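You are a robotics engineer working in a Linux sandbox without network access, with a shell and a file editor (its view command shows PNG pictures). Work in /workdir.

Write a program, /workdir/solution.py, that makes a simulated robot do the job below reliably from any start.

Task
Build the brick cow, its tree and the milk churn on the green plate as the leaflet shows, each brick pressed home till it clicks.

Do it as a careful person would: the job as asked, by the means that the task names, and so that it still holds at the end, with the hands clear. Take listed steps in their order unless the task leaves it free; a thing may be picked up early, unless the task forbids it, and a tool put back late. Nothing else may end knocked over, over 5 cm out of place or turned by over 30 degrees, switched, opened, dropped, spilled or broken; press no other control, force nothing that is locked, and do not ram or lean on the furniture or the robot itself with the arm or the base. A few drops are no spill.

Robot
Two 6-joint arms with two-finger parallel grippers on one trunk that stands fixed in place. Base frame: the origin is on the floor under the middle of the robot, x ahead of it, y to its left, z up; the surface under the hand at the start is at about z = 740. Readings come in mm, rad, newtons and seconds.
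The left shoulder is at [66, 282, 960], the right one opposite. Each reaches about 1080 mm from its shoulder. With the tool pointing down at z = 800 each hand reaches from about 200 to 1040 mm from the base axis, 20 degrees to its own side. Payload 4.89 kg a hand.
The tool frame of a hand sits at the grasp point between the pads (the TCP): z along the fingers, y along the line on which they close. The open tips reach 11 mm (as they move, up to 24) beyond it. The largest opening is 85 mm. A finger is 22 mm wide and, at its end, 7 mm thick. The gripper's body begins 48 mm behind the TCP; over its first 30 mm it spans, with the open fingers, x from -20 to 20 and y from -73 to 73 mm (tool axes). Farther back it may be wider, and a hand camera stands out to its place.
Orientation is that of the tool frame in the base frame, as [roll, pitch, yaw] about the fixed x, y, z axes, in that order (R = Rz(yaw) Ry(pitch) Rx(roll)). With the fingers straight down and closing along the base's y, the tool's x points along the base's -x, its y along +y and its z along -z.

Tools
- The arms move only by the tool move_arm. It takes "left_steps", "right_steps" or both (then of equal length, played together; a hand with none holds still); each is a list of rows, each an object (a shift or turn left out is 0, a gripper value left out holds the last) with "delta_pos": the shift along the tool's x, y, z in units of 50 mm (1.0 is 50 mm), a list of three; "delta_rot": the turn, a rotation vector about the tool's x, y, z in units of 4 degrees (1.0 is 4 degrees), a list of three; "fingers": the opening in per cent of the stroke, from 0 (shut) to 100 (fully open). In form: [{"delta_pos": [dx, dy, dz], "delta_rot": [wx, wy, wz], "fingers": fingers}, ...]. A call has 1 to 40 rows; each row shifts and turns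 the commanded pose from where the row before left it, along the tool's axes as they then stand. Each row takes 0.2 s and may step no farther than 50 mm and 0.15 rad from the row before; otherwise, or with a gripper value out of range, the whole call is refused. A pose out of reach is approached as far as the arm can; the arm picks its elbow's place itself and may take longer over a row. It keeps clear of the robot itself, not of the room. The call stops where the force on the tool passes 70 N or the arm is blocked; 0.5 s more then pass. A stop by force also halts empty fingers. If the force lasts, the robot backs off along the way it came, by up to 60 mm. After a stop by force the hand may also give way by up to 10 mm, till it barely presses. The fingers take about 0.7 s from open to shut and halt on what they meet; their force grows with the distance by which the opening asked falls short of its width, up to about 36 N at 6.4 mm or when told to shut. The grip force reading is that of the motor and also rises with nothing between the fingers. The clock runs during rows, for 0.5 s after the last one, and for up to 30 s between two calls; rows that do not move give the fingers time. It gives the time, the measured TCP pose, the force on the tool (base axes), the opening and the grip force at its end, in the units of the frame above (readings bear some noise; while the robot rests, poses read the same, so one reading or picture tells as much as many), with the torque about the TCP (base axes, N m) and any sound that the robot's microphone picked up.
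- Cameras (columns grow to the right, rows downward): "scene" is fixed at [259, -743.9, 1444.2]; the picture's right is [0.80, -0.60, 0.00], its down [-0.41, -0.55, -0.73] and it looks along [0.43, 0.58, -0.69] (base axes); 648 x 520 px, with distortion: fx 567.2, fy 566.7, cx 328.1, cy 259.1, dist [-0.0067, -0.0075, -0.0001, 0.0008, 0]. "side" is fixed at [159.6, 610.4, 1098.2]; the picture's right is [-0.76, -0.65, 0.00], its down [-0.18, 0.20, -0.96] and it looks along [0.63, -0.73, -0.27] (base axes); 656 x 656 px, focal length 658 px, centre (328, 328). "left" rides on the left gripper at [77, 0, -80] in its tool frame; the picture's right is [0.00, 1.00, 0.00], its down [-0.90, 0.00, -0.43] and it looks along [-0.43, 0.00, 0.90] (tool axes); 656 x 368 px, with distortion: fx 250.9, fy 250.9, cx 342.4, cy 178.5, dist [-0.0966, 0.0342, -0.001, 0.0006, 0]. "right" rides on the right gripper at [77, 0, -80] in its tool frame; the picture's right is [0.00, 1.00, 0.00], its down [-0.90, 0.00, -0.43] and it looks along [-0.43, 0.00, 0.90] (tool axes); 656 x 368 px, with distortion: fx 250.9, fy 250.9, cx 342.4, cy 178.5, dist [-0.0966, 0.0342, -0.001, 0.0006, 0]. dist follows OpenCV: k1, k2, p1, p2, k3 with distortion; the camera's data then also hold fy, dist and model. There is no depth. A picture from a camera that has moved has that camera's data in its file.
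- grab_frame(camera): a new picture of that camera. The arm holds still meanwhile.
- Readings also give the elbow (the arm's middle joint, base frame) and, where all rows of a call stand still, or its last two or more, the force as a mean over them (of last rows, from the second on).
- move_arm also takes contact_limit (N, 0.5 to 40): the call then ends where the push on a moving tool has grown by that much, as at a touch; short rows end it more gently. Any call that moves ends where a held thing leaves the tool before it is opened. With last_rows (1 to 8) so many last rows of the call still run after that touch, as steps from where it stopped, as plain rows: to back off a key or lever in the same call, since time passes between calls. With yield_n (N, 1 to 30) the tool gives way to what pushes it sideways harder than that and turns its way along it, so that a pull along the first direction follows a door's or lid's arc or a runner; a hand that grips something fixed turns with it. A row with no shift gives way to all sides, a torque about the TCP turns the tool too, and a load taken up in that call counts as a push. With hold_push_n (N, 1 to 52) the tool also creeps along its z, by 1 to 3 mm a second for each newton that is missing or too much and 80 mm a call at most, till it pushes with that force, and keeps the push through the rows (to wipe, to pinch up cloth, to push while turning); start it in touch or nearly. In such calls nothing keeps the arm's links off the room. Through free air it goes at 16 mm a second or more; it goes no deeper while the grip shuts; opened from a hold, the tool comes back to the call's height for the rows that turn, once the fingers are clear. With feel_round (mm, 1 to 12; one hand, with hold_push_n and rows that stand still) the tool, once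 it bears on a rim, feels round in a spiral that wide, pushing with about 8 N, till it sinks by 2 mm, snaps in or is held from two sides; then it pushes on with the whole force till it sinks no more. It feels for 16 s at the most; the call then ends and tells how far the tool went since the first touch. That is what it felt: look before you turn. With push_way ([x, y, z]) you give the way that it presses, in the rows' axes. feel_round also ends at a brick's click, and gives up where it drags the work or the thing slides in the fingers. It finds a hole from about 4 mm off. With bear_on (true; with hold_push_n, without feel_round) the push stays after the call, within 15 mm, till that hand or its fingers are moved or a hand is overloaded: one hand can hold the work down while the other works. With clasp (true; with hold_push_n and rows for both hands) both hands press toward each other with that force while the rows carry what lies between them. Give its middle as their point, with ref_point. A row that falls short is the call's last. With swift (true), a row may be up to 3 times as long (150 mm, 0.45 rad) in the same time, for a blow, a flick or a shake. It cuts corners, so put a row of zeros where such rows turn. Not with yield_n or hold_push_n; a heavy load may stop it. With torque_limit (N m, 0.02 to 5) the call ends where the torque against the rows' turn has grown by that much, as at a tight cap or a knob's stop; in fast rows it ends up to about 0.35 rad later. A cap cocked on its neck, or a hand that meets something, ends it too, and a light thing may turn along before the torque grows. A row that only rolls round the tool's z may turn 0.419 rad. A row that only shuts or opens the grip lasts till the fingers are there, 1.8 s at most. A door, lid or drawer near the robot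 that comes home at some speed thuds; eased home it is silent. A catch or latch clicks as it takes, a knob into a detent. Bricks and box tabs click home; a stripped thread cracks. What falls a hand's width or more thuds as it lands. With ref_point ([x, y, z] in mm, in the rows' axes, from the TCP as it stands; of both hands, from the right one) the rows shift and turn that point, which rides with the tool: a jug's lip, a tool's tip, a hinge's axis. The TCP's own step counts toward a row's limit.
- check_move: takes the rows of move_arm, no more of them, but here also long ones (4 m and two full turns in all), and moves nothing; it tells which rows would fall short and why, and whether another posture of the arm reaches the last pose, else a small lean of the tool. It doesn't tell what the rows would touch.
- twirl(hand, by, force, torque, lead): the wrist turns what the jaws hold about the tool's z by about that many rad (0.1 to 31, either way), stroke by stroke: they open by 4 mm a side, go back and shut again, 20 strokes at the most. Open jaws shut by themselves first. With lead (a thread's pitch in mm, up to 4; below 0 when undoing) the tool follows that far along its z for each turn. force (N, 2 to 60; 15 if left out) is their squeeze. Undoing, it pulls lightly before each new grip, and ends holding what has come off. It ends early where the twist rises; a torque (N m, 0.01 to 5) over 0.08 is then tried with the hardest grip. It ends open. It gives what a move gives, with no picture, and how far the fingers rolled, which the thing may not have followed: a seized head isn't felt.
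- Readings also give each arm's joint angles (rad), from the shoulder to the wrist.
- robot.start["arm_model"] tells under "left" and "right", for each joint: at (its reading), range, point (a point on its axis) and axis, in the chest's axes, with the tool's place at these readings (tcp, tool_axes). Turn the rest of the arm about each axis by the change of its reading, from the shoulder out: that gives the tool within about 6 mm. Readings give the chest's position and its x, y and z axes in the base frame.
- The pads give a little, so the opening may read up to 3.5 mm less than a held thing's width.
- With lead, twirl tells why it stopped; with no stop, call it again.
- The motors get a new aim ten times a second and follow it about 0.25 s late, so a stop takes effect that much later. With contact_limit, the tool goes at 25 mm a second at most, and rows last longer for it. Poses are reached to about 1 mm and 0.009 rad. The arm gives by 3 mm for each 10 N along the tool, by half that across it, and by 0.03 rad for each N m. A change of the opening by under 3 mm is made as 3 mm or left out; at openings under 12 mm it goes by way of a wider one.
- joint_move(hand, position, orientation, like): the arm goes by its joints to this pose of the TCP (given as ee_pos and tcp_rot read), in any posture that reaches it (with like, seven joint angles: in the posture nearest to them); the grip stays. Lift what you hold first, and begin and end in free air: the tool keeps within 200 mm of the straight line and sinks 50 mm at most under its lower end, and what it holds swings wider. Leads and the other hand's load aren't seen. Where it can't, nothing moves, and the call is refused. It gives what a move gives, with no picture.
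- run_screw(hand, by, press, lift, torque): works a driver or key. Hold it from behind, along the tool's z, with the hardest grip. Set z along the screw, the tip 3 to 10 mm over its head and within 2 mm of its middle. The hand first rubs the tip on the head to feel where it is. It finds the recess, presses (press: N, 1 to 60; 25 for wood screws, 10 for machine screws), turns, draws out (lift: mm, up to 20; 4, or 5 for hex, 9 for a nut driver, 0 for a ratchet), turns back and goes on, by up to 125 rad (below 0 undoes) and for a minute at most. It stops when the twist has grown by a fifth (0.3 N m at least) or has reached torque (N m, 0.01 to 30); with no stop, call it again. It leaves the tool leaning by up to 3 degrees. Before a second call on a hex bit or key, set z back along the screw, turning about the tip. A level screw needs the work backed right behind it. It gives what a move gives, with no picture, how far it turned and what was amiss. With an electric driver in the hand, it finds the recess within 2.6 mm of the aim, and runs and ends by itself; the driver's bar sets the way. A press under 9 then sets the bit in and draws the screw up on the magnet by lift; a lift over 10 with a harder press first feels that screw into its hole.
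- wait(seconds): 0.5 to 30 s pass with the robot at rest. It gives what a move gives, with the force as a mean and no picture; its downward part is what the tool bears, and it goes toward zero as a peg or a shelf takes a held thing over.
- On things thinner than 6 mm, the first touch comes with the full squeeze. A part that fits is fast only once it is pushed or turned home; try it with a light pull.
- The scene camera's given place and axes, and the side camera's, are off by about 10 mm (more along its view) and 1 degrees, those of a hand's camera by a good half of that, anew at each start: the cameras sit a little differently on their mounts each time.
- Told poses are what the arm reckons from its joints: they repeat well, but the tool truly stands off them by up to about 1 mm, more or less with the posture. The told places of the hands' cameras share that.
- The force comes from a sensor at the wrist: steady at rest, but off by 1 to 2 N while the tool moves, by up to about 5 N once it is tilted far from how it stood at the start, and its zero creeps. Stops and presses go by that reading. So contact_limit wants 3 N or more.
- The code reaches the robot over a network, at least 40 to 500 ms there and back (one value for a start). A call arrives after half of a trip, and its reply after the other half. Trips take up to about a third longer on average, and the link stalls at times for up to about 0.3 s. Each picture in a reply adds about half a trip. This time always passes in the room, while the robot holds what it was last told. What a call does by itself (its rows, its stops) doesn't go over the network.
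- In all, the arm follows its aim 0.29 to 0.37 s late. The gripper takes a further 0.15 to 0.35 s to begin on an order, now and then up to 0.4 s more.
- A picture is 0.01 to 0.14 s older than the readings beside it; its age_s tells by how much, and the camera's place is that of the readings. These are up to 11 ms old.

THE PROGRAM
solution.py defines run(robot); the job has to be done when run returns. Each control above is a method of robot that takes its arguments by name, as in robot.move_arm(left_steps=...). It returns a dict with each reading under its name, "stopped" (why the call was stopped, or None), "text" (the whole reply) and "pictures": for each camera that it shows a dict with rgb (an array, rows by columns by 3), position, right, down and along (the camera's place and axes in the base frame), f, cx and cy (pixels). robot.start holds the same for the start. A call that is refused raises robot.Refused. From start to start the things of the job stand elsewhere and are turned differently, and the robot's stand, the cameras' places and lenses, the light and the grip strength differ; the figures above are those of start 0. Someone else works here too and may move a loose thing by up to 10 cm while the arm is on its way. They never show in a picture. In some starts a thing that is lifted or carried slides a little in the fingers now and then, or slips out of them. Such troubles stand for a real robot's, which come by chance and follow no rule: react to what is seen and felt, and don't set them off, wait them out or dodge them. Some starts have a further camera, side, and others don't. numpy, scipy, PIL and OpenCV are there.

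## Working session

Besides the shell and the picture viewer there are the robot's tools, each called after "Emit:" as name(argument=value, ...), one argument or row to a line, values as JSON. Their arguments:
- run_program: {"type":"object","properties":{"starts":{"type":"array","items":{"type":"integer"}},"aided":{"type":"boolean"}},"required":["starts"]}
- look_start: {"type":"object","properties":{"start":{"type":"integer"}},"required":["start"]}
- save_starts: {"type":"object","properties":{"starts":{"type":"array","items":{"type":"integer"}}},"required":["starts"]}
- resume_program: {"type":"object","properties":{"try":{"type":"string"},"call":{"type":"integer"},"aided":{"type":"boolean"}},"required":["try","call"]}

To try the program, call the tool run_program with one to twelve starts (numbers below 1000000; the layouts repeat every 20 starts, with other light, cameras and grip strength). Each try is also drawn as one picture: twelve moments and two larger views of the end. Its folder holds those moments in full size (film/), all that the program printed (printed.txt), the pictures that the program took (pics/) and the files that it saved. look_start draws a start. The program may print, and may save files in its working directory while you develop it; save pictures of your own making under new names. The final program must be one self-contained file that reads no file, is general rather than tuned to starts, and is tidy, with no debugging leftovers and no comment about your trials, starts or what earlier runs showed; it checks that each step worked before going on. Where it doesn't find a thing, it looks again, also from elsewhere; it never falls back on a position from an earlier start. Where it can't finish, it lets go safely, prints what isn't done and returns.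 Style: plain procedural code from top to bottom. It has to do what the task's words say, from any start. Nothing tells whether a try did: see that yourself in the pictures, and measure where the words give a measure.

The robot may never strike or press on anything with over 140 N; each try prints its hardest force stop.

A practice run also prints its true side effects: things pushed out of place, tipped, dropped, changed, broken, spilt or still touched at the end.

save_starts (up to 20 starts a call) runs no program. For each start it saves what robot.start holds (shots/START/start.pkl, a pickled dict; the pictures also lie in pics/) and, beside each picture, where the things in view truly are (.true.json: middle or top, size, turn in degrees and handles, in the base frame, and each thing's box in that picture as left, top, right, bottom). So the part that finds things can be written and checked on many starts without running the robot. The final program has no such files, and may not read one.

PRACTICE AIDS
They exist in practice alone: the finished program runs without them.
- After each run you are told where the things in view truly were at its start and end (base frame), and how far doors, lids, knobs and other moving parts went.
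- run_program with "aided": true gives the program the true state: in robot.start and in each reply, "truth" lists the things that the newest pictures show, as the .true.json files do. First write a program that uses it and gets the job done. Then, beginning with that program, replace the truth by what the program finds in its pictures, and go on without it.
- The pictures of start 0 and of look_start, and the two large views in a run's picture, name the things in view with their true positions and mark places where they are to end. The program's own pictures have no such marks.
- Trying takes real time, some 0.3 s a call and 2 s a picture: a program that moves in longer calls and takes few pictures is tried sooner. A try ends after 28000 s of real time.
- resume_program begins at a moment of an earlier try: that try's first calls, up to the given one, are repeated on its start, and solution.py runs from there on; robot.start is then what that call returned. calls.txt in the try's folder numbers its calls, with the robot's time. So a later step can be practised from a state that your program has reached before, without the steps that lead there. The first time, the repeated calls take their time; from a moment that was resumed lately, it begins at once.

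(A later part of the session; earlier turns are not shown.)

```bash
cd /workdir && cat src/3_see.py src/4_survey.py
```

```text
# ---------------------------------------------------------------- pictures

# Log colour against the bare table: red over green, blue over green and brightness, each with its spread.
TINTS = {
    'table': ((0.02, -0.02, -0.15), (0.07, 0.085, 0.45)),
    'pale': ((-0.09, 0.29, -0.15), (0.07, 0.08, 0.45)),
    'black': ((-0.02, 0.20, -1.90), (0.10, 0.14, 0.35)),
    'brown': ((0.43, -0.30, -1.30), (0.12, 0.17, 0.35)),
    'red': ((1.45, 0.07, -1.20), (0.30, 0.20, 0.40)),
    'pink': ((0.35, 0.42, -0.10), (0.14, 0.12, 0.35)),
    'yellow': ((0.32, -1.25, -0.80), (0.13, 0.35, 0.40)),
    'lime': ((-0.33, -1.25, -0.70), (0.10, 0.35, 0.40)),
    'green': ((-1.30, -0.58, -1.20), (0.28, 0.20, 0.45)),
}


def tint_of(rgb):
    logs = np.log(cv2.GaussianBlur(rgb, (0, 0), 1.0) + 12)
    return np.dstack([logs[..., 0] - logs[..., 1], logs[..., 2] - logs[..., 1], logs.mean(-1)])


def look(hand):
    """Takes a picture and keeps with it the pose of the tool and the colour class of each pixel."""
    picture = state['robot'].grab_frame(camera=hand)['pictures'][hand]
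    axes = np.array([picture['right'], picture['down'], picture['along']]).T
    rgb = picture['rgb'].astype(np.float32)
    tint = tint_of(rgb)
    wood = tint[(abs(tint[..., 0] - 0.17) < 0.17) & (abs(tint[..., 1] + 0.42) < 0.25) & (tint[..., 2] > 4)]
    if len(wood) > 3000:
        state['wood'][hand] = np.median(wood[wood[:, 2] >= np.median(wood[:, 2])], axis=0)
    tint -= state['wood'][hand]
    misfit = [(((tint - np.float32(mean)) / np.float32(spread)) ** 2).sum(-1) + 2 * np.log(np.prod(spread))
              for mean, spread in TINTS.values()]
    view = {'hand': hand, 'opening': reading(hand, 'gripper_width'),
            'tool': frame(reading(hand, 'ee_pos'), Rotation.from_matrix(axes @ CAMERA_MOUNT[:3, :3].T)),
            'image': cv2.GaussianBlur(16 * np.sqrt(rgb + 4), (0, 0), 0.6), 'colour': np.uint8(np.argmin(misfit, axis=0)),
            'focal': np.array([picture['f'], picture.get('fy', picture['f'])]),
            'centre': np.array([picture['cx'], picture['cy']]), 'dist': np.array(picture.get('dist', np.zeros(5)))}
    return masked(view)


def camera_of(view):
    return view['tool'] @ state['mount'][view['hand']]


def pixels(view, points):
    """Where points of the camera's own frame fall in the picture."""
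    depth = np.maximum(points[..., 2], 1e-3)
    x, y = np.clip(points[..., 0] / depth, -2, 2), np.clip(points[..., 1] / depth, -2, 2)
    k1, k2, p1, p2, k3 = view['dist']
    r = x * x + y * y
    radial = 1 + r * (k1 + r * (k2 + r * k3))
    bent = [x * radial + 2 * p1 * x * y + p2 * (r + 2 * x * x), y * radial + p1 * (r + 2 * y * y) + 2 * p2 * x * y]
    return np.stack(bent, -1) * view['focal'] + view['centre']


def sample(image, uv):
    uv = uv.astype(np.float32)
    return cv2.remap(image, uv[..., 0], uv[..., 1], cv2.INTER_LINEAR)


def masked(view, parts=()):
    """The view, with all that the gripper and these parts cover marked as unseen."""
    mask = np.ones(view['colour'].shape, np.uint8)
    boxes = [carry(view['tool'], box_corners(*box)) for box in gripper_boxes(view['opening'])[:7]]
    for corners in boxes + [part_corners(*part) for part in parts]:
        points = carry(inv(camera_of(view)), (corners[:, None] + corners[None]).reshape(-1, 3) / 2)
        if points[:, 2].min() > 0:
            cv2.fillConvexPoly(mask, cv2.convexHull(pixels(view, points).round().astype(np.int32)), 0)
    return {**view, 'seen': cv2.erode(mask, np.ones((5, 5), np.uint8), borderValue=0).astype(np.float32)}


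def painted(view, colour):
    return (view['colour'] == list(TINTS).index(colour)).astype(np.float32)


def from_above(views, xs, ys, z, layers):
    """Resamples each view on a level grid; gives the mean of layers(view, uv), the nearest views counting most."""
    grid = np.stack(np.meshgrid(xs, ys, [z], indexing='ij'), -1)[:, :, 0]
    total, weights = 0.0, np.zeros(grid.shape[:2], np.float32)
    for view in views:
        camera = camera_of(view)
        steep = (camera[2, 3] - z) / np.linalg.norm(grid - camera[:3, 3], axis=-1)
        if steep.max() > 0.6:
            uv = pixels(view, carry(inv(camera), grid))
            weight = (sample(view['seen'], uv) > 0.99) * np.maximum(steep - 0.55, 0) ** 2
            if weight.any():
                total = total + layers(view, uv) * weight[..., None]
                weights += weight
    return (total / np.maximum(weights, 1e-9)[..., None]).astype(np.float32), weights


# ---------------------------------------------------------------- finding parts

def stud_layer(view, uv):
    """How much each spot looks like a bright ring round a dark hole, from -1 to 1."""
    grey = sample(view['image'], uv).mean(-1)
    radius = np.hypot(*np.mgrid[-4:5, -4:5])
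    disc = (radius < 4.3) / np.float32((radius < 4.3).sum())
    ring = np.tanh(radius - HOLE_RADIUS)
    ring -= (ring * disc).sum()
    ring /= np.sqrt((ring ** 2 * disc).sum())
    variance = cv2.filter2D(grey ** 2, -1, disc) - cv2.filter2D(grey, -1, disc) ** 2
    return (cv2.filter2D(grey, -1, ring * disc) / np.sqrt(np.maximum(variance, 0) + 6))[..., None]


def top_layers(view, uv, colour):
    """The edges' direction as cosine and sine of its double, and 1 or -1 for having the colour or not."""
    image = sample(view['image'], uv)
    gx, gy = np.gradient(image, axis=(0, 1))
    strength = (gx * gx + gy * gy).sum(-1) + 60
    return np.dstack([(gx * gx - gy * gy).sum(-1) / strength, 2 * (gx * gy).sum(-1) / strength,
                      2 * sample(painted(view, colour), uv) - 1])


def scan(views, kind, places, z, yaws=None):
    """Tries an upright part at each place and yaw. Gives the best one's merit, its share of full evidence and its pose."""
    colour, _, _, _, height = KINDS[kind]
    reach = np.linalg.norm(half_size(kind))
    if yaws is None:
        yaws = np.arange(0, symmetry(kind), 2.5 / reach)
    low = np.floor(places.min(0) - reach - 12)
    xs, ys = (np.arange(a, b + reach + 12) for a, b in zip(low, places.max(0)))
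    holes = from_above(views, xs, ys, z + height + STUD_HEIGHT, lambda view, uv: stud_layer(view, uv) - 0.25)[0]
    tops = from_above(views, xs, ys, z + height, lambda view, uv: top_layers(view, uv, colour))[0]
    if tops.shape[-1] < 3:
        return 0.0, 0.0, flat(*places[0], z)
    holes, (cosine, sine, dye) = holes.ravel(), tops.reshape(-1, 3).T.copy()
    studs, (rim, normals) = studs_of(kind), top_outline(kind)
    face = (studs_of(kind, True)[:, None] + 6 * circle(4)).reshape(-1, 2)
    face = face[outside(kind, face) < -1]
    index = np.round(places - low).astype(int) @ [len(ys), 1]
    best = (-np.inf, None)
    for yaw in yaws:
        turn = flat(0, 0, 0, yaw)[:2, :2].T
        at_studs, at_rim, at_face = (index[:, None] + np.round(points @ turn).astype(int) @ [len(ys), 1]
                                     for points in (studs, rim, face))
        double = 2 * (np.arctan2(normals[:, 1], normals[:, 0]) + yaw)
        score = 2 * holes[at_studs].sum(1) + 0.12 * dye[at_face].sum(1)
        score += 0.08 * (cosine[at_rim] @ np.cos(double) + sine[at_rim] @ np.sin(double) - 0.35 * len(rim))
        if score.max() > best[0]:
            best = (score.max(), flat(*places[score.argmax()], z, yaw))
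    share = max(best[0], 0) / (1.5 * len(studs) + 0.12 * len(face) + 0.052 * len(rim))
    return best[0] * share, share, best[1]


def square_round(xy, span):
    steps = np.arange(-span, span + 1)
    return np.round(xy[:2]) + np.stack(np.meshgrid(steps, steps), -1).reshape(-1, 2)


def edge_model(kind, pose=np.eye(4)):
    """A part's stud holes and top outline as rows of point, outward normal and 1 for a hole."""
    studs, height = studs_of(kind), KINDS[kind][4]
    ring = circle(8 if kind == PLATE else 16)
    rows = [(*(stud + HOLE_RADIUS * n), height + STUD_HEIGHT, *n, 0, 1) for stud in studs for n in ring]
    rows = np.array(rows + [(*point, height, *n, 0, 0) for point, n in zip(*top_outline(kind))])
    return np.c_[carry(pose, rows[:, :3]), rows[:, 3:6] @ pose[:3, :3].T, rows[:, 6]]


def in_sight(model, eye, parts):
    """Which points of an edge model no body or stud of the parts hides from the eye."""
    free = np.ones(len(model), bool)
    for kind, pose in parts:
        points, height = carry(inv(pose), model[:, :3]), KINDS[kind][4]
        rays = carry(inv(pose), eye) - points
        rays /= np.maximum(rays[:, 2:], 1e-3)
        for level in np.linspace(0, height, 6):
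            rise = level - points[:, 2:]
            free &= (rise[:, 0] < 0.5) | (outside(kind, points + rise * rays) > 2)
        for level in height + STUD_HEIGHT * np.array([0.01, 0.5, 1]):
            rise = level - points[:, 2:]
            gaps = np.linalg.norm((points + rise * rays)[:, None, :2] - studs_of(kind), axis=-1).min(1)
            free &= (rise[:, 0] < 0.01) | (gaps > STUD_RADIUS + 1)
    return free


def find_edges(view, model, pose, reach):
    """Seeks each model point's edge along its normal. Gives the spots, the normals in the picture and the strengths."""
    points, normals, hole = model[:, :3], model[:, 3:6], model[:, 6:] > 0
    uv = pixels(view, carry(pose, points))
    along = pixels(view, carry(pose, points + 0.1 * np.cross([0, 0, 1], normals))) - uv
    across = np.c_[-along[:, 1], along[:, 0]] / np.maximum(np.linalg.norm(along, axis=1, keepdims=True), 1e-9)
    steps = np.arange(-reach - 1, reach + 1.01, 0.5)
    profile = sample(view['image'], uv[:, None] + steps[:, None] * across[:, None])
    slope, steps = profile[:, 2:] - profile[:, :-2], steps[2:-2]
    slope = np.where(hole, slope.sum(-1) / np.sqrt(3), np.linalg.norm(slope, axis=-1))
    before, here, after = slope[:, :-2], slope[:, 1:-1], slope[:, 2:]
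    peaks = ((here >= before) & (here > after)) * here
    best = (np.arange(len(uv)), np.argmax(peaks * np.exp(-0.5 * (steps / reach) ** 2), axis=1))
    offset = steps[best[1]] + 0.25 * (before - after)[best] / np.minimum((before - 2 * here + after)[best], -1e-6)
    seen = sample(view['seen'], uv[None])[0] > 0.99
    return uv + offset[:, None] * across, across, np.where(peaks[best] > 2, peaks[best], 0) * seen, seen


def fit(view, parts, pivot, slack, reaches=(3, 2, 1.5, 1.5), within=np.inf, behind=()):
    """Moves the parts as one till their edges lie on the picture's, by about the slack of each of the pivot's six axes.

    Gives that move about the pivot, and the share of the visible points that found their edge.
    Two further unknowns take up how much the blur widens holes and outlines."""
    parts, behind = ([(kind, inv(pivot) @ pose) for kind, pose in group] for group in (parts, behind))
    start = inv(camera_of(view)) @ pivot
    model = np.vstack([edge_model(*part) for part in parts])
    model = model[np.linalg.norm(model[:, :3], axis=1) < within]
    model = model[in_sight(model, inv(start)[:3, 3], parts + behind)]
    unknowns, widening = np.zeros(8), np.array([model[:, 6], 1 - model[:, 6]])
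    if len(model) < 8:
        return unknowns[:6], 0.0
    hold = np.diag(0.5 / np.maximum([*slack, 0.3, 0.3], 1e-7) ** 2)
    for reach in reaches:
        spots, across, strength, seen = find_edges(view, model, start @ nudge(unknowns), reach)
        for _ in range(3):
            miss, *moved = [((pixels(view, carry(start @ nudge(unknowns + step), model[:, :3])) - spots) * across).sum(1)
                            for step in 1e-4 * np.eye(7, 8, -1)]
            slopes = np.vstack([(np.array(moved) - miss) / 1e-4, widening])
            miss += unknowns[6:] @ widening
            weighted = slopes * np.minimum(strength / 12, 1) / (1 + (4 * miss / reach) ** 2)
            unknowns -= np.linalg.solve(weighted @ slopes.T + hold, weighted @ miss + hold @ unknowns)
    return unknowns[:6], ((strength > 0) & (abs(miss) < 0.8)).sum() / max(seen.sum(), 20)


def colour_layers(view, uv):
    return np.dstack([sample(painted(view, colour), uv) for colour in TINTS])


def colour_map(views):
    """The colour that most views give to each cell of the table's grid; -1 where none sees it."""
    shares, weights = from_above(views, GRID_X, GRID_Y, state['table'] + 12, colour_layers)
    return np.where(weights > 0, shares.argmax(-1), -1)


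def patches(mask, least):
    """The cells of each connected patch of the grid that covers at least so many square mm, the largest first."""
    count, labels, stats, _ = cv2.connectedComponentsWithStats(np.uint8(mask))
    found = [np.nonzero(labels == k) for k in range(1, count) if 4 * stats[k, 4] >= least]
    return sorted((np.c_[GRID_X[i], GRID_Y[j]] for i, j in found), key=len, reverse=True)


def cell_of(xy):
    return np.searchsorted(GRID_X[:-1], xy[..., 0]), np.searchsorted(GRID_Y[:-1], xy[..., 1])


def plate_in(colours):
    """The rough pose of a green patch of the plate's size, or None."""
    for cells in patches(colours == list(TINTS).index('green'), 12000):
        middle, sides, angle = cv2.minAreaRect(np.float32(cells))
        if abs(np.sort(sides)[::-1] - 2 * half_size(PLATE)).max() < 25:
            return flat(*middle, state['table'], np.radians(angle + 90 * (sides[1] > sides[0])))
    return None


def leaflet_foot(colours):
    """For each y of the grid, the x at which the leaflet or the wall begins."""
    solid = np.uint8((colours > 0) & (colours != list(TINTS).index('brown')))
    cv2.fillConvexPoly(solid, cv2.convexHull(np.int32(cell_of(part_corners(PLATE, state['plate']))[::-1]).T.copy()), 0)
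    solid = cv2.morphologyEx(solid, cv2.MORPH_CLOSE, np.ones((3, 3)))
    cv2.drawContours(solid, cv2.findContours(solid, cv2.RETR_EXTERNAL, cv2.CHAIN_APPROX_SIMPLE)[0], -1, 1, -1)
    foot = np.full(len(GRID_Y), 2 * GRID_X[-1])
    for cells in patches(cv2.morphologyEx(solid, cv2.MORPH_OPEN, np.ones((25, 25)), borderValue=0), 10000):
        if np.ptp(cells[:, 1]) > 280 and cells[:, 0].mean() > state['plate'][0, 3]:
            np.minimum.at(foot, cell_of(cells)[1], cells[:, 0])
    return cv2.erode(foot[None], np.ones((1, 21)))[0]


def middles(kind, cells):
    """The spots, 1 mm apart, that lie deep enough in a patch to be the middle of such a part."""
    low = cells.min(0) - 6
    mask = np.zeros(np.int32(cells.max(0) - low + 7), np.uint8)
    mask[tuple(np.int32(cells - low).T)] = 1
    mask = cv2.morphologyEx(cv2.dilate(mask, np.ones((3, 3))), cv2.MORPH_CLOSE, np.ones((7, 7)))
    return low + np.argwhere(cv2.distanceTransform(mask, cv2.DIST_L2, 3) > 0.6 * half_size(kind).min())


def readings_of(views, colour, cells):
    """Splits a patch into parts. For each, gives the merit and pose of every kind that it could be."""
    found = []
    while len(cells) > 30:
        tries = {kind: scan(views, kind, places, state['table']) for kind in KINDS if KINDS[kind][0] == colour
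                 for places in [middles(kind, cells)] if len(places)}
        tries = {kind: (merit, pose) for kind, (merit, share, pose) in tries.items() if share > 0.3}
        if not tries:
            break
        best = max(tries, key=lambda kind: tries[kind][0])
        merit, to_part = tries[best][0], inv(tries[best][1])
        found.append({kind: one for kind, one in tries.items()
                      if one[0] > 0.7 * merit and outside(best, (to_part @ one[1])[:2, 3]) < 0})
        cells = cells[outside(best, carry(to_part, np.c_[cells, np.full(len(cells), state['table'])])) > 6]
    return found


def take_stock(views):
    """Renews the list of loose parts in the area that the views show well."""
    views = [masked(view, built_parts()) for view in views]
    colours = colour_map(views)
    shown = cv2.erode(cv2.morphologyEx(np.uint8(colours >= 0), cv2.MORPH_CLOSE, np.ones((61, 61))), np.ones((25, 25))) > 0
    state['loose'] = [part for part in state['loose'] if not shown[cell_of(part['pose'][:2, 3])]]
    state['strays'] = [cells for cells in state['strays'] if not shown[cell_of(cells.mean(0))]]
    found, unknown = [], []
    for index, colour in list(enumerate(TINTS))[1:-1]:
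        mask = np.uint8((colours == index) & (GRID_X[:, None] < state['foot']))
        for cells in patches(cv2.morphologyEx(mask, cv2.MORPH_OPEN, np.ones((4, 4))), 120):
            if len(cells) < 2500 and shown[cell_of(cells.mean(0))]:
                here = readings_of(views, colour, cells)
                found += here
                unknown += [] if here else [cells]
    wanted = [kind for kind, *_ in LEAFLET[len(state['built']):]]
    for part in state['loose']:
        wanted.remove(part['kind'])
    merits = np.array([[one.get(kind, (0,))[0] for kind in wanted] for one in found]).reshape(len(found), len(wanted))
    for row, column in zip(*linear_sum_assignment(merits, maximize=True)):
        if merits[row, column] > 0:
            state['loose'].append({'kind': wanted[column], 'pose': found[row][wanted[column]][1]})
    if state['safe area'] is None and state['loose']:
        corners = np.vstack([part_corners(*thing) for thing in obstacles()])
        state['safe area'] = cv2.convexHull(np.float32(corners[:, :2]))
    state['strays'] += [cells for cells in unknown if state['safe area'] is not None and len(cells) > 50
                        and cv2.pointPolygonTest(state['safe area'], cells.mean(0).tolist(), True) > -10]
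    trace('stock', len(found), len(state['loose']), 'of', 20 - len(state['built']), 'strays', [(c.mean(0).round().tolist(), len(c)) for c in state['strays']])  # DEV


# ---------------------------------------------------------------- looking round

def survey_height():
    return max([state['table'] + 190] + [pose[2, 3] + 80 for _, pose in built_parts()])


def survey(shift=0):
    """Pictures of the whole table in front of the robot, each hand taking its own side."""
    views = []
    columns = [('right', -100), ('right', -350), ('right', -600), ('left', 150), ('left', 400)]
    for number, (hand, y) in enumerate(columns):
        rows = [(470, 0), (590, 0), (710, 0), (830, 0), (830, 0.4)]
        for x, tilt in rows[::-1] if number % 2 else rows:
            if travel(hand, drawn_in(hand, stance(x - abs(shift), y + 2 * shift, survey_height(), 0, tilt))):
                views.append(look(hand))
    return views


def views_round(xy):
    """Pictures of the table round a spot."""
    hand = state['busy']
    if hand is None or SIDE[hand] * xy[1] < -150 or arm_span(hand, stance(*xy, 800))[0] > 840:
        hand = 'left' if xy[1] > 0 else 'right'
    views = []
    for dx, dy in ((-70, -80), (40, -80), (150, -80), (150, 80), (40, 80), (-70, 80)):
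        pose = drawn_in(hand, stance(np.clip(xy[0] + dx, 430, 880), xy[1] + dy, survey_height(), 0, 0.3 * (xy[0] + dx > 880)))
        if clearance(pose, hand_skin(85, state['held']), []) > 10 and travel(hand, pose):
            views.append(look(hand))
    return views


def calibrate(hand):
    """Finds how the hand's camera sits from pictures of the plate's studs. Gives the plate's pose, or None."""
    plate, views, sightings = state['plate'], [], []
    azimuth = arm_span(hand, stance(*plate[:2, 3], 850))[1]
    for yaw, tilt, distance in ((0, 0, 200), (1.1, 0, 170), (1.1, 0.4, 190), (0, 0.4, 170),
                                (0, -0.3, 190), (-1.1, 0, 170), (-1.1, 0.4, 190)):
        pose = stance(0, 0, 0, azimuth + yaw, tilt)
        pose[:3, 3] = plate[:3, 3] - carry(pose @ CAMERA_MOUNT, np.array([0, -0.2, 1]) * (distance + 7))
        pose = drawn_in(hand, pose)
        while clearance(pose, hand_skin(85), obstacles()) < 25:
            pose = drawn_in(hand, raised(pose, 10))
        if travel(hand, pose):
            views.append(look(hand))
            sightings.append(max((scan(views[-1:], PLATE, square_round(plate[:2, 3], 18), plate[2, 3] + dz,
                                       heading(plate) + np.radians([-3, -1.5, 0, 1.5, 3])) for dz in range(-15, 16, 5)),
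                                 key=lambda found: found[0])[2])
    if len(views) < 5:
        return None
    for _ in range(2):
        seen = [inv(camera_of(view)) @ pose @ nudge(fit(view, [(PLATE, pose)], pose, (10, 10, 10, 0.1, 0.1, 0.1), (4, 3, 2, 2, 1.5, 1.5))[0])
                for view, pose in zip(views, sightings)]

        def misses(both):
            return np.concatenate([six_of(inv(plate @ nudge(both[6:])) @ view['tool'] @ CAMERA_MOUNT @ nudge(both) @ pose)
                                   * (1, 1, 0.5, 60, 60, 150) for view, pose in zip(views, seen)])

        best = least_squares(misses, np.zeros(12), loss='soft_l1', f_scale=0.3, x_scale=(1, 1, 1, 0.01, 0.01, 0.01) * 2)
        state['mount'][hand], plate = CAMERA_MOUNT @ nudge(best.x), plate @ nudge(best.x[6:])
        views, sightings = [masked(view) for view in views], [plate] * len(views)
    trace('calibrated', hand, deg6(nudge(best.x)), 'plate', deg6(plate), 'worst', abs(best.fun).reshape(-1, 6).max(1))  # DEV
    if (abs(best.fun).reshape(-1, 6).max(1) > 0.9).sum() < 2:
        return plate
    state['mount'][hand] = CAMERA_MOUNT
    return None


def get_ready():
    """Surveys the table, calibrates both cameras and lists the loose parts. False if the plate isn't found."""
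    state['busy'] = 'left'
    for shift in (0, 50, -50):
        state['plate'] = None
        views = survey(shift)
        colours = colour_map(views)
        state['plate'] = plate_in(colours)
        if state['plate'] is None:
            continue
        state['foot'] = leaflet_foot(colours)
        plates = [calibrate(hand) for hand in ('left', 'right')]
        if all(plate is not None for plate in plates):
            state['plate'], state['table'] = plates[1], np.mean([plate[2, 3] for plate in plates])
            state['foot'] = leaflet_foot(colour_map([masked(view) for view in views]))
            take_stock(views)
            return True
    return False
```

```bash
cd /workdir && cat src/5_plan.py src/7_main.py
```

```text
# ---------------------------------------------------------------- planning

def seat_of(step):
    """A leaflet step's pose in the plate's frame."""
    _, u, v, level, quarters = step
    return flat((u - 6) * PITCH, (v - 4) * PITCH, THIN + level * BRICK, quarters * np.pi / 2)


def studs_under(kind, seat, built):
    """The studs that a part sits on, in its own frame."""
    below = [(PLATE, np.eye(4))] + built
    studs = np.vstack([carry(inv(seat) @ pose, np.c_[studs_of(other), np.full(len(studs_of(other)), KINDS[other][4])])
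                       for other, pose in below])
    return studs[(abs(studs[:, 2]) < 1) & (outside(kind, studs) < 0)]


def grasps(kind):
    """The ways to hold a part: a cost, the tool's pose in the part's frame, the frame of the pinch and the width."""
    shape, height, half = KINDS[kind][1], KINDS[kind][4], half_size(kind)
    count = {'box': 4, 'slope': 2, 'round': 24 if half[0] > 10 else 12}[shape]
    ways = []
    for yaw in np.arange(count) * 2 * np.pi / count:
        length, width = 2 * (half if abs(np.cos(yaw)) > 0.5 else half[::-1])
        offsets = [offset for offset in (0, 8, -8, 24, -24) if offset == 0 or abs(offset) < length / 2 - 14]
        for tilt in np.radians([0, 15, -15, 30, -30]) if width < 70 else []:
            for offset in offsets:
                pinch = flat(0, 0, 0, yaw) @ flat(offset, 0, height / 2)
                lowest = (6.5 if height == BRICK else 1.2) - height / 2
                tip = fingertip(width)
                pose = pinch @ stance((6 - tip) * np.sin(tilt), 0, lowest + tip * np.cos(tilt) + 11 * abs(np.sin(tilt)), 0, tilt)
                cost = (tilt / 0.26) ** 2 * (1.5 if height == BRICK else 6) + 1.5 * (width > length)
                ways.append({'cost': cost, 'pose': pose, 'pinch': pinch, 'width': width})
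    return ways


def strain(hand, pose):
    """What a working pose costs the arm; infinite if it, or the pose just above it, is out of reach."""
    if not (reachable(hand, pose) and reachable(hand, raised(pose, 35))):
        return np.inf
    span, azimuth = arm_span(hand, pose)
    return 0.1 * wrap(heading(pose) - azimuth) ** 2 + max(span - 760, 0) / 60


def crowding(pose, width, things):
    """What the lack of room costs a grasp; infinite if the fingers don't fit."""
    room = min(clearance(pose, hand_skin(width + more), things) for more in (0, 7))
    return np.inf if room < 2 else 0.3 * max(7 - room, 0)


def cheapest(options):
    """The best of (cost, plan, poses with the things round them), looking at the room only where it matters."""
    best = None
    for cost, plan, stops in sorted((one for one in options if one[0] < np.inf), key=lambda one: one[0]):
        if best is not None and cost >= best['cost']:
            break
        for pose, things in stops:
            cost += crowding(pose, plan['grasp']['width'], things) if cost < np.inf else 0
        if cost < (np.inf if best is None else best['cost']):
            best = {**plan, 'cost': cost}
    return best


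def ways_to_seat(kind, seat, plate, built):
    """Each hand, grasp and turn of the part that can reach the seat, with its cost and the tool's pose there."""
    middle = studs_under(kind, seat, built).mean(0)
    turn = np.pi / 6 if half_size(kind)[0] < 10 else symmetry(kind)
    ways = []
    for grasp in grasps(kind):
        for spin in (flat(0, 0, 0, yaw) for yaw in np.arange(0, 6.28, turn)):
            off_middle = np.hypot(*((spin @ grasp['pinch'])[:2, 3] - middle[:2]))
            pose = plate @ seat @ spin @ grasp['pose']
            for hand in SIDE if off_middle < 10 else []:
                cost = grasp['cost'] + 0.4 * off_middle + strain(hand, pose)
                if cost < np.inf:
                    ways.append((cost, {'hand': hand, 'grasp': grasp, 'seat': seat @ spin}, pose))
    return ways


def direct_plan(parts, ways):
    """The best way for one hand to take one of the parts straight to its seat, or None."""
    options = []
    for part in parts:
        things = obstacles(part)
        for cost, plan, pose in ways:
            pick = part['pose'] @ plan['grasp']['pose']
            cost += strain(plan['hand'], pick) + 0.3 * (plan['hand'] != state['busy'])
            options.append((cost, {**plan, 'part': part}, [(pick, things), (pose, things)]))
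    return cheapest(options)


def free_spots(part, near):
    """Spots on the table with room for the part and the fingers, the nearest to the given place first."""
    radius = np.linalg.norm(half_size(part['kind']))
    spots = np.stack(np.meshgrid(GRID_X[::10], GRID_Y[::10], [state['table']]), -1).reshape(-1, 3)
    spots = spots[[cv2.pointPolygonTest(state['safe area'], spot[:2].tolist(), True) > radius for spot in spots]]
    room = state['foot'][cell_of(spots)[1]] - spots[:, 0] - 40
    for kind, pose in obstacles(part):
        room = np.minimum(room, outside(kind, carry(inv(pose), spots)) - (25 if kind == PLATE else 0))
    order = np.argsort(np.linalg.norm(spots[:, :2] - near, axis=1) + 12 * np.maximum(radius + 35 - room, 0))
    return spots[order][room[order] > radius + 5]


def moving_plan(part, pose):
    """The best way for one hand to move a loose part to a pose on the table, or None."""
    things, options = obstacles(part), []
    for grasp in grasps(part['kind']):
        stops = [(where @ grasp['pose'], things) for where in (part['pose'], pose)]
        for hand in SIDE:
            cost = 0.5 * grasp['cost'] + 0.1 * np.hypot(*grasp['pinch'][:2, 3]) + sum(strain(hand, stop) for stop, _ in stops)
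            options.append((cost, {'hand': hand, 'grasp': grasp, 'part': part, 'spot': pose}, stops))
    return cheapest(options)


def relay_plan(parts, ways):
    """The best way to put one of the parts where a hand can take it to its seat well, or None."""
    best = None
    for part in parts:
        start = part['pose']
        for spot in free_spots(part, (0.75 * state['plate'][0, 3] + 100, 0))[:36:3]:
            for yaw in heading(start) + np.array([0, 0.7, -0.7, 1.6, -1.6]):
                first = moving_plan(part, flat(*spot, yaw))
                if first is not None and (best is None or first['cost'] + ways[0][0] < best['cost'] - 0.3):
                    part['pose'] = first['spot']
                    second = direct_plan([part], ways)
                    part['pose'] = start
                    if second is not None and (best is None or first['cost'] + second['cost'] < best['cost']):
                        best = {**first, 'cost': first['cost'] + second['cost']}
            if best is not None and best['cost'] < ways[0][0] + 2:
                return best
    return best


def plan_step(kind, seat):
    parts = [part for part in state['loose'] if part['kind'] == kind]
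    parts = [part for part in parts if part['pose'][2, 3] > state['table'] + 3] or parts
    things = [(PLATE, state['plate'])] + built_parts()
    ways = ways_to_seat(kind, seat, state['plate'], state['built'])
    ways = sorted(((cost, plan, pose) for cost, plan, pose in ways if clearance(pose, hand_skin(plan['grasp']['width']), things) > 2),
                  key=lambda way: way[0])
    if not ways:
        return None
    direct = direct_plan(parts, ways)
    if direct is not None and direct['cost'] < ways[0][0] + 4:
        return direct
    relay = relay_plan(parts, ways)
    return relay if direct is None or relay is not None and relay['cost'] + 2.5 < direct['cost'] else direct


def building_cost(plate):
    """How awkward the seats are for the arms with the plate counted this way round."""
    built, total = [], 0
    for step in LEAFLET:
        things = [(kind, plate @ seat) for kind, seat in built]
        best = cheapest((cost, plan, [(pose, things)]) for cost, plan, pose in ways_to_seat(step[0], seat_of(step), plate, built))
        total += 1000 if best is None else best['cost']
        built.append((step[0], seat_of(step)))
    return total


# ---------------------------------------------------------------- the job

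def search(kind, xy):
    """Looks for a part round the spot where it was last seen, then all over the table."""
    trace('!search', kind, xy)  # DEV
    for shift in (None, 0, 50):
        take_stock(views_round(xy) if shift is None else survey(shift))
        if any(part['kind'] == kind for part in state['loose']):
            return True
    return False


def spare_spot():
    """A free spot on the table for the held part, near the hand and within its reach."""
    held = state['held']
    pose = tool(held['hand']) @ held['grip']
    spots = [flat(*spot, heading(pose)) for spot in free_spots(held, pose[:2, 3])]
    return next((spot for spot in spots if strain(held['hand'], spot @ inv(held['grip'])) < np.inf), held['from'])


def add_part(step):
    """Does one step of the leaflet. True once its part has clicked home."""
    kind, seat = step[0], seat_of(step)
    last_seen, state['misses'] = state['plate'][:2, 3], 0
    for _ in range(12):
        if not any(part['kind'] == kind for part in state['loose']) and not search(kind, last_seen):
            return False
        plan = plan_step(kind, seat)
        if plan is None:
            trace('!no plan', kind)  # DEV
            return False
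        last_seen = plan['part']['pose'][:2, 3]
        trace('PLAN', len(state['built']), kind, plan['hand'], 'relay %s' % plan['spot'][:2, 3] if 'spot' in plan else 'direct', plan['cost'], 'at', last_seen, 'grasp', deg6(plan['grasp']['pinch'])[[0, 1, 5]], 'tilt', np.degrees(np.arcsin((inv(plan['grasp']['pinch']) @ plan['grasp']['pose'])[0, 2])))  # DEV
        if not pick(plan):
            search(kind, last_seen)
            continue
        if 'spot' in plan:
            set_down(plan['spot'])
        elif seat_part(plan['seat'], OFFSETS[state['misses'] % len(OFFSETS)]):
            state['built'].append((kind, seat))
            return True
        elif holding():
            trace('!put back', kind)  # DEV
            set_down(state['held']['from'] if state['held']['from'][2, 3] < state['table'] + 3 else spare_spot())
        if state['held'] is not None:
            trace('!dropped', kind)  # DEV
            last_seen = tool(plan['hand'])[:2, 3]
            let_go()
            search(kind, last_seen)
    return False


def run(robot):
    state.clear()
    state.update({'robot': robot, 'reply': robot.start, 'busy': None, 'held': None, 'skins': {}, 'clicks': 0,
                  'mount': {hand: CAMERA_MOUNT for hand in SIDE}, 'wood': {hand: np.float32([0.17, -0.4, 5.1]) for hand in SIDE},
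                  'table': TABLE_GUESS, 'foot': np.full(len(GRID_Y), 2 * GRID_X[-1]), 'safe area': None,
                  'plate': None, 'built': [], 'loose': [], 'strays': []})
    state['aim'] = {hand: tool(hand) for hand in SIDE}
    home = tool('right')
    if get_ready():
        state['plate'] = min(state['plate'], state['plate'] @ flat(0, 0, 0, np.pi), key=building_cost)
        for step in LEAFLET:
            if not add_part(step):
                break
    travel('right', home)
    left = [step[0] for step in LEAFLET[len(state['built']):]]
    print('Not done: ' + ', '.join(left) if left else 'The cow, the tree and the churn are built.')
```

```bash
cd /workdir && cat src/6_act.py
```

```text
# ---------------------------------------------------------------- handling a part

def viewpoint(hand, pose, aheads, ups, skin):
    """A pose above and ahead of a working pose from which the camera sees that place well, or None."""
    things = obstacles()
    for up in ups:
        for ahead in aheads:
            there = raised(pose @ flat(-ahead, 0, 0), up)
            above = raised(pose, there[2, 3] - pose[2, 3])
            if reachable(hand, there) and all(clearance(one, skin, things) > 8 for one in [above] + between(hand, above, there, 15)):
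                return there
    return None


def sight_part(plan, opening):
    """Looks at the part from close by and corrects its pose. False if it isn't where it was."""
    hand, part, kind = plan['hand'], plan['part'], plan['part']['kind']
    length = half_size(kind).max()
    pose = part['pose'] @ plan['grasp']['pose']
    there = viewpoint(hand, pose, [a for a in (55, 40, 25, 10, -5) if a < 88 - length], (45, 65, 90, 120, 160), hand_skin(opening))
    if not travel(hand, drawn_in(hand, raised(pose, 160)) if there is None else there, opening):
        return False
    view = masked(look(hand), [(other, pose) for other, pose in built_parts() if pose[2, 3] + KINDS[other][4] > part['pose'][2, 3]])
    yaws = heading(part['pose']) + np.linspace(-1, 1, 9) * (5 / length if length > 10 else 0)
    _, share, pose = scan([view], kind, square_round(part['pose'][:2, 3], 7), part['pose'][2, 3], yaws)
    six, agreed = fit(view, [(kind, pose)], pose, (3, 3, 0.6, 0, 0, 0.1 * (length > 10)))
    trace('sight', kind, 'scan', share, 'fit', agreed, 'moved', deg6(inv(part['pose']) @ pose @ nudge(six))[[0, 1, 2, 5]])  # DEV
    if share < 0.35 or agreed < 0.4:
        return False
    part['pose'] = pose @ nudge(six)
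    return True


def grip_seen(view, held, slack):
    """How the held part seems to have moved about the pinch, and how well it agrees with the picture."""
    pose = view['tool'] @ held['grip']
    return fit(view, [(held['kind'], pose)], pose @ held['pinch'], slack, (4, 3, 2, 1.5, 1.5))


def shift_grip(held, six):
    held['grip'] = held['grip'] @ held['pinch'] @ nudge(six) @ inv(held['pinch'])


def pick(plan):
    """Takes the part. False, with the hand open and above the table, if that fails."""
    hand, part, grasp = plan['hand'], plan['part'], plan['grasp']
    kind, width, things = part['kind'], grasp['width'], obstacles(part)
    opening = width + next((more for more in (14, 10) if clearance(part['pose'] @ grasp['pose'], hand_skin(width + more), things) > 4), 7)
    if not sight_part(plan, opening):
        return False
    pose = part['pose'] @ grasp['pose']
    above = drawn_in(hand, raised(pose, max(state['aim'][hand][2, 3] - pose[2, 3], 28)))
    if not (move(hand, above, raised(pose, 26)) and move(hand, pose, step=5, contact_limit=5)):
        move(hand, above)
        return False
    held = {'hand': hand, 'kind': kind, 'width': width, 'pinch': grasp['pinch'], 'from': part['pose']}
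    set_fingers(hand, 0)
    state['held'] = held
    if holding():
        view = look(hand)
        held['grip'] = inv(view['tool']) @ part['pose']
        off = six_of(inv(part['pose'] @ grasp['pinch']) @ view['tool'] @ inv(grasp['pose']) @ grasp['pinch'])
        round_one = KINDS[kind][1] == 'round'
        shift_grip(held, off * (0, 1, 0, 0, 0, not round_one))
        held['slack'] = (3, 0.4, 0, 0, 0, 0.005 if not round_one else 0.1 * (width > 20))
        six, agreed = grip_seen(view, held, held['slack'])
        trace('gripped', reading(hand, 'gripper_width'), reading(hand, 'gripper_force'), 'off', deg6(nudge(off)), 'seen', deg6(nudge(six))[[0, 1, 5]], agreed, 'free', deg6(nudge(grip_seen(view, held, (3, .4, 3, 0, .1, .005))[0]))[[0, 2, 4]])  # DEV
        if agreed > 0.3 and abs(six[0]) < 2.5:
            shift_grip(held, six * (0, 1, 0, 0, 0, 1))
            held['bias'], held['agreed'] = six[0], agreed
            state['loose'] = [other for other in state['loose'] if other is not part]
            move(hand, drawn_in(hand, raised(pose, 32)), step=16)
            return True
    state['held'] = None
    set_fingers(hand, opening)
    move(hand, above)
    return False


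def check_grip(view):
    """Whether the part still sits in the fingers as it was taken."""
    held = state['held']
    six, agreed = grip_seen(view, held, held['slack'])
    trace('held', 'dx', six[0] - held['bias'], deg6(nudge(six))[[1, 5]], agreed, 'free', deg6(nudge(grip_seen(view, held, (3, .4, 3, 0, .1, .005))[0]))[[0, 2, 4]])  # DEV
    if min(abs(six[0] - held['bias']), abs(six[0])) > (0.8 if held['width'] > 20 else 1.8) or agreed < 0.55 * held['agreed']:
        return False
    shift_grip(held, six * (0, 0.5, 0, 0, 0, 0.5))
    return True


def let_go():
    """Opens the fingers a little and lifts them off the part."""
    held, state['held'] = state['held'], None
    set_fingers(held['hand'], held['width'] + 7)
    move(held['hand'], drawn_in(held['hand'], raised(state['aim'][held['hand']], 32)), step=16)


def set_down(spot):
    """Stands the held part on the table."""
    held = state['held']
    hand, pose = held['hand'], spot @ inv(held['grip'])
    if travel(hand, drawn_in(hand, raised(pose, 32))) and holding():
        move(hand, raised(pose, 20))
        move(hand, raised(pose, -2), step=2.5, contact_limit=4, pressing=True)
        trace('set down', deg6(inv(pose) @ tool(hand)), np.array(reading(hand, 'wrist_force')))  # DEV
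    if holding():
        state['aim'][hand] = tool(hand)
        state['loose'].append({'kind': held['kind'], 'pose': spot})
        let_go()


def sight_seat(view, seat):
    """Measures the plate anew and gives the seat's pose from the studs round it; None if the plate isn't there."""
    held = state['held']
    view = masked(view, [] if held is None else [(held['kind'], view['tool'] @ held['grip'])])
    plate, bare = state['plate'], masked(view, built_parts())
    bare['seen'] *= view['seen']
    yaws = heading(plate) + np.radians([-1.5, 0, 1.5])
    near, far = (scan([bare], PLATE, square_round(plate[:2, 3], span), plate[2, 3], yaws) for span in (4, 20))
    rough = far[2] if far[0] > 1.15 * near[0] else near[2]
    plate = flat(*(rough - plate)[:2, 3], 0) @ plate @ flat(0, 0, 0, heading(rough) - heading(plate))
    parts = [(PLATE, plate)] + [(kind, plate @ pose) for kind, pose in state['built']]
    six, agreed = fit(view, parts, plate, (3, 3, 1, 0.003, 0.003, 0.03))
    trace('plate', deg6(inv(state['plate']) @ plate @ nudge(six)), 'scan', near[1], far[1], 'fit', agreed)  # DEV
    if agreed < 0.5:
        return None
    state['plate'] = plate @ nudge(six)
    pose, parts = state['plate'] @ seat, [(PLATE, state['plate'])] + built_parts()
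    six, agreed = fit(view, parts, pose, (0.4, 0.4, 0, 0, 0, 0.003), (2, 1.5, 1.5), within=np.linalg.norm(half_size(held['kind'])) + 14)
    trace('seat', deg6(nudge(six))[[0, 1, 5]], agreed)  # DEV
    return pose @ nudge(six)


def away_from_neighbours(kind, seat):
    """The direction, in the seat's frame, that leads away from a brick which the part will touch at its side."""
    for other, pose in state['built']:
        there = (inv(seat) @ pose)[:3, 3]
        if abs(there[2]) < 1 and outside(other, carry(inv(pose) @ seat, np.c_[top_outline(kind)[0], 0 * top_outline(kind)[0][:, 0]])).min() < 1:
            return -there[:2] / np.linalg.norm(there[:2])
    return np.zeros(2)


def line_up(pose, away, studs):
    """Brings the held part to rest just over its studs and lightly against its neighbour. Gives that pose, or None.

    Each approach is a step big enough for the arm to make, and is repeated till it ends close enough."""
    held = state['held']
    hand, to_tool = held['hand'], inv(held['grip'])
    aside = pose @ flat(*3.5 * away, 10.5, 0.022) @ to_tool
    if not move(hand, raised(aside, max(state['aim'][hand][2, 3] - aside[2, 3], 3))):
        return None
    pose = pose @ flat(*-0.2 * away, 0)
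    for _ in range(8):
        if not (move(hand, aside) and move(hand, raised(pose, HOVER) @ to_tool) and holding()):
            return None
        off = (carry(inv(pose) @ tool(hand) @ held['grip'], studs) - studs)[:, :2]
        shove = min(off.mean(0) @ away, 0) * away
        pose = pose @ flat(*shove, 0)
        trace('hover', deg6(inv(pose) @ tool(hand) @ held['grip']), np.linalg.norm(off - shove, axis=1).max(), np.linalg.norm(shove))  # DEV
        if np.linalg.norm(off - shove, axis=1).max() < 0.4:
            break
    return pose


def press(hand, force):
    """From the hover, pushes down in small steps till the click or the force, then eases off. True at a click."""
    idle, start, clicks = reading(hand, 'wrist_force')[2], state['aim'][hand], state['clicks']
    for depth in np.arange(HOVER - 1, 36, 2):
        moved = move(hand, raised(start, -depth), pressing=True, step=4)
        push, sunk = reading(hand, 'wrist_force')[2] - idle, start[2, 3] - tool(hand)[2, 3]
        trace(' press', depth, 'h', HOVER - sunk, 'F', push, 'xy', deg6(inv(raised(start, -sunk)) @ tool(hand))[[0, 1, 3, 4, 5]])  # DEV
        if state['clicks'] > clicks or not moved or push > force or sunk > HOVER + 2.5:
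            break
    if state['clicks'] == clicks:
        move(hand, raised(start, -min(sunk, HOVER)), pressing=True)
    if state['clicks'] > clicks:
        move(hand, raised(start, -max(sunk - 0.3, HOVER - 1)), pressing=True)
    return state['clicks'] > clicks


def push_home(hand, kind, pose, studs):
    """Presses a part that sits on its studs from above with the shut fingertips. True at a click."""
    hover = state['aim'][hand].copy()
    top = carry(pose, np.r_[studs.mean(0)[:2], KINDS[kind][4] + STUD_HEIGHT + HOVER + 11 * abs(hover[2, 0])])
    hover[:3, 3] = top - fingertip(0) * hover[:3, 2]
    set_fingers(hand, 0)
    clicked = move(hand, raised(hover, 5)) and move(hand, hover) and press(hand, 14 + 3.2 * len(studs))
    move(hand, drawn_in(hand, raised(hover, 15)))
    return clicked


def seat_part(seat, offset):
    """Carries the held part to its seat and presses it home, aiming off by the offset. True once it has clicked.

    A part that may have entered is never lifted, as the plate would come with it."""
    held = state['held']
    hand, kind = held['hand'], held['kind']
    studs, pose = studs_under(kind, seat, state['built']), state['plate'] @ seat @ inv(held['grip'])
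    there = viewpoint(hand, pose, (40, 25, 10, -5), (30, 45, 70, 100, 130), hand_skin(held['width'], held))
    if not (travel(hand, drawn_in(hand, raised(pose, 130)) if there is None else there) and holding()):
        return False
    view = look(hand)
    pose = sight_seat(view, seat) if check_grip(view) else None
    if pose is not None:
        pose = line_up(pose @ flat(*held['pinch'][:2, :2] @ offset, 0), away_from_neighbours(kind, seat), studs)
    if pose is None:
        return False
    if press(hand, 8 + 2.6 * len(studs)):
        let_go()
        return True
    trace('!no click', kind)  # DEV
    state['misses'] += 1
    if len(studs) > 1:
        let_go()
        if push_home(hand, kind, pose, studs):
            return True
        trace('!no click from above', kind)  # DEV
        state['loose'].append({'kind': kind, 'pose': raised(pose, STUD_HEIGHT)})
    return False
```

```bash
cd /workdir && cat dev/trace.py dev/rec.py dev/replay.py dev/coll.py dev/collect.py dev/tr.sh dev/crop.py; ls runs; ls dev
```

```text
TRACE = []
def trace(*a):
    def f(x):
        if isinstance(x, np.ndarray): return '[' + ' '.join('%.2f' % v for v in x.ravel()) + ']'
        if isinstance(x, (float, np.floating)): return '%.2f' % x
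        return str(x)
    TRACE.append('%d|%d ' % (len(LOG) - 1, state['reply']['clock']) + ' '.join(f(x) for x in a))
    if a[0].startswith('!'): print(TRACE[-1])
def deg6(T): return six_of(T) * [1, 1, 1, 57.3, 57.3, 57.3]

# ---------------------------------------------------------------- dev recorder
import pickle as _pickle, traceback as _tb, time as _time
_run = run
LOG = []
class _Rec:
    def __init__(s, robot):
        s.robot = robot; s.start = robot.start; s.Refused = robot.Refused
        LOG.append(('start', {}, s.slim(robot.start)))
    def slim(s, r):
        r = {k: v for k, v in r.items() if k != 'text'}
        r['pictures'] = {c: {k: v for k, v in p.items() if k != 'rgb'} for c, p in r.get('pictures', {}).items()}
        return r
    def __getattr__(s, name):
        def call(**kw):
            try:
                r = getattr(s.robot, name)(**kw)
            except s.Refused as e:
                LOG.append((name, kw, {'refused': str(e)})); raise
            LOG.append((name, kw, s.slim(r)))
            return r
        return call
def run(robot):
    t0 = _time.time()
    try:
        _run(_Rec(robot))
    except Exception:
        _tb.print_exc()
        print(_tb.format_exc()[-600:])
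    _pickle.dump(LOG, open('log.pkl', 'wb'))
    open('trace.txt', 'w').write('\n'.join(TRACE))
    print('calls', len(LOG), 'real s', round(_time.time() - t0))
import pickle,glob,cv2,numpy as np,types,re
class Done(Exception): pass
class Fake:
    class Refused(Exception): pass
    def __init__(s,run,stop=None):
        d='/workdir/runs/'+run
        s.L=pickle.load(open(d+'/log.pkl','rb'));s.i=0;s.start=s.L[0][2];s.k=0;s.stop=stop
        s.F=[f for f in sorted(glob.glob(d+'/pics/*.png'),key=lambda f:int(f.split('/')[-1].split('_')[0])) if '/000_' not in f]
    def __getattr__(s,name):
        def call(**kw):
            s.i+=1
            if s.i>=len(s.L) or s.i==s.stop: raise Done()
            n,k,r=s.L[s.i]; assert n==name,(s.i,n,name)
            if n=='grab_frame':
                r={**r,'pictures':{c:{**p,'rgb':cv2.imread(s.F[s.k])[...,::-1].copy()} for c,p in r['pictures'].items()}};s.k+=1
            return r
        return call
def module(path):
    src=open(path).read().split('# ---------------------------------------------------------------- dev recorder')[0]
    m=types.ModuleType('m');exec(compile(src,path,'exec'),m.__dict__);m.trace=lambda *a:None;return m
def current():
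    src=''.join(open(f).read() for f in sorted(glob.glob('/workdir/src/[1-9]_*.py')))+open('/workdir/dev/trace.py').read()
    m=types.ModuleType('m');exec(compile(src,'cur','exec'),m.__dict__);m.trace=lambda *a:None;return m
def replay(run,patch=None,stop=None):
    m=module(f'/workdir/runs/{run}/solution.py');f=Fake(run,stop)
    if patch: patch(m,f)
    try: m.run(f)
    except Done: pass
    return m,f
import sys,pickle,glob,cv2,numpy as np;sys.path.insert(0,'/workdir/dev')
from replay import current
m=current()
def items(pat='*'):
    for p in sorted(glob.glob(f'/workdir/runs/{pat}/coll.pkl')):
        F,out=pickle.load(open(p,'rb'))
        for name,i,v,s,a,r in out:
            yield p.split('/')[-2],name,i,(lambda v=v,s=s,F=F:mk(F,v,s)),s,a,r
def mk(F,v,s):
    m.state.update(s)
    rgb=cv2.imread(F[v['k']])[...,::-1].astype(np.float32)
    tint=m.tint_of(rgb)-s['wood'][v['hand']]
    mis=[(((tint-np.float32(a))/np.float32(b))**2).sum(-1)+2*np.log(np.prod(b)) for a,b in m.TINTS.values()]
    return m.masked({**v,'rgb':rgb,'image':cv2.GaussianBlur(16*np.sqrt(rgb+4),(0,0),0.6),'colour':np.uint8(np.argmin(mis,0))})
import sys,copy,pickle,time;sys.path.insert(0,'/workdir/dev')
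from replay import *
for run in sys.argv[1:]:
    out=[]
    def patch(m,f):
        def slim(v): return {**{k:x for k,x in v.items() if k not in('image','colour','seen')},'k':f.k-1}
        def snap(): return copy.deepcopy({k:m.state[k] for k in('mount','plate','built','loose','held','table','wood')})
        for name in('check_grip','sight_seat'):
            def w(view,*a,name=name,fn=getattr(m,name)):
                s=snap();r=fn(view,*a);out.append((name,f.i,slim(view),s,a,r));return r
            setattr(m,name,w)
        g=m.grip_seen
        def gs(view,held,slack):
            if 'bias' not in held and slack is held['slack']: out.append(('gripped',f.i,slim(view),snap(),(),None))
            return g(view,held,slack)
        m.grip_seen=gs
        sp=m.sight_part
        def s2(plan,o):
            before=copy.deepcopy(plan['part']);r=sp(plan,o)
            out.append(('sight',f.i,slim(last[0]),snap(),(before,copy.deepcopy(plan['part'])),r));return r
        m.sight_part=s2
        lk=m.look;last=[None]
        def l2(h): last[0]=lk(h);return last[0]
        m.look=l2
    t=time.time();m,f=replay(run,patch);pickle.dump((f.F,out),open(f'/workdir/runs/{run}/coll.pkl','wb'));print(run,f.i,len(f.L),len(out),round(time.time()-t))
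#!/bin/bash
awk -F'|' -v a=$2 -v b=$3 '$1+0>=a && $1+0<=b && NF>1' /workdir/runs/$1/trace.txt | sed 's/the force on the tool changed.*/touch/; s/(the readings.*//; s/; the commanded.*//' | cut -c1-150
import sys,pickle,glob,cv2,numpy as np
def pic(run,call):
    L=pickle.load(open(f'/workdir/runs/{run}/log.pkl','rb'))
    F=[f for f in sorted(glob.glob(f'/workdir/runs/{run}/pics/*.png'),key=lambda f:int(f.split('/')[-1].split('_')[0])) if '/000_' not in f]
    G=[i for i,l in enumerate(L) if l[0]=='grab_frame']
    k=max(j for j,g in enumerate(G) if g<=call)
    return cv2.imread(F[k])
if __name__=='__main__':
    x0,y0,x1,y1,z,cols=map(float,sys.argv[1].split(','));ims=[]
    for a in sys.argv[2:]:
        if ':' in a: run,a=a.split(':')
        im=cv2.resize(pic(run,int(a))[int(y0):int(y1),int(x0):int(x1)],None,fx=z,fy=z,interpolation=cv2.INTER_CUBIC)
        cv2.putText(im,a,(3,14),0,0.5,(255,0,255),1);ims.append(im)
    cols=int(cols)
    while len(ims)%cols: ims.append(0*ims[0])
    cv2.imwrite('/tmp/crop.png',np.vstack([np.hstack(ims[i:i+cols]) for i in range(0,len(ims),cols)]))
002_start0
003_start0
004_start0
005_start0
006_start0
007_start0
009_start1
009_start2
010_start12
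010_start14
010_start18
010_start20
010_start3
010_start5
010_start7
010_start9
011_start0
012_start1
012_start2
012_start3
012_start4
012_start5
012_start6
013_start3
014_start3
015_start3
016_start10
016_start11
016_start2
016_start3
016_start4
016_start5
016_start6
016_start7
016_start8
016_start9
cal.pkl
cmd.py
coll.py
collect.py
crop.py
data.py
draw.py
gather.py
lib0.py
mot0.py
presses.py
rec.py
replay.py
src_011
src_016
tr.sh
trace.py
vis0.py
```

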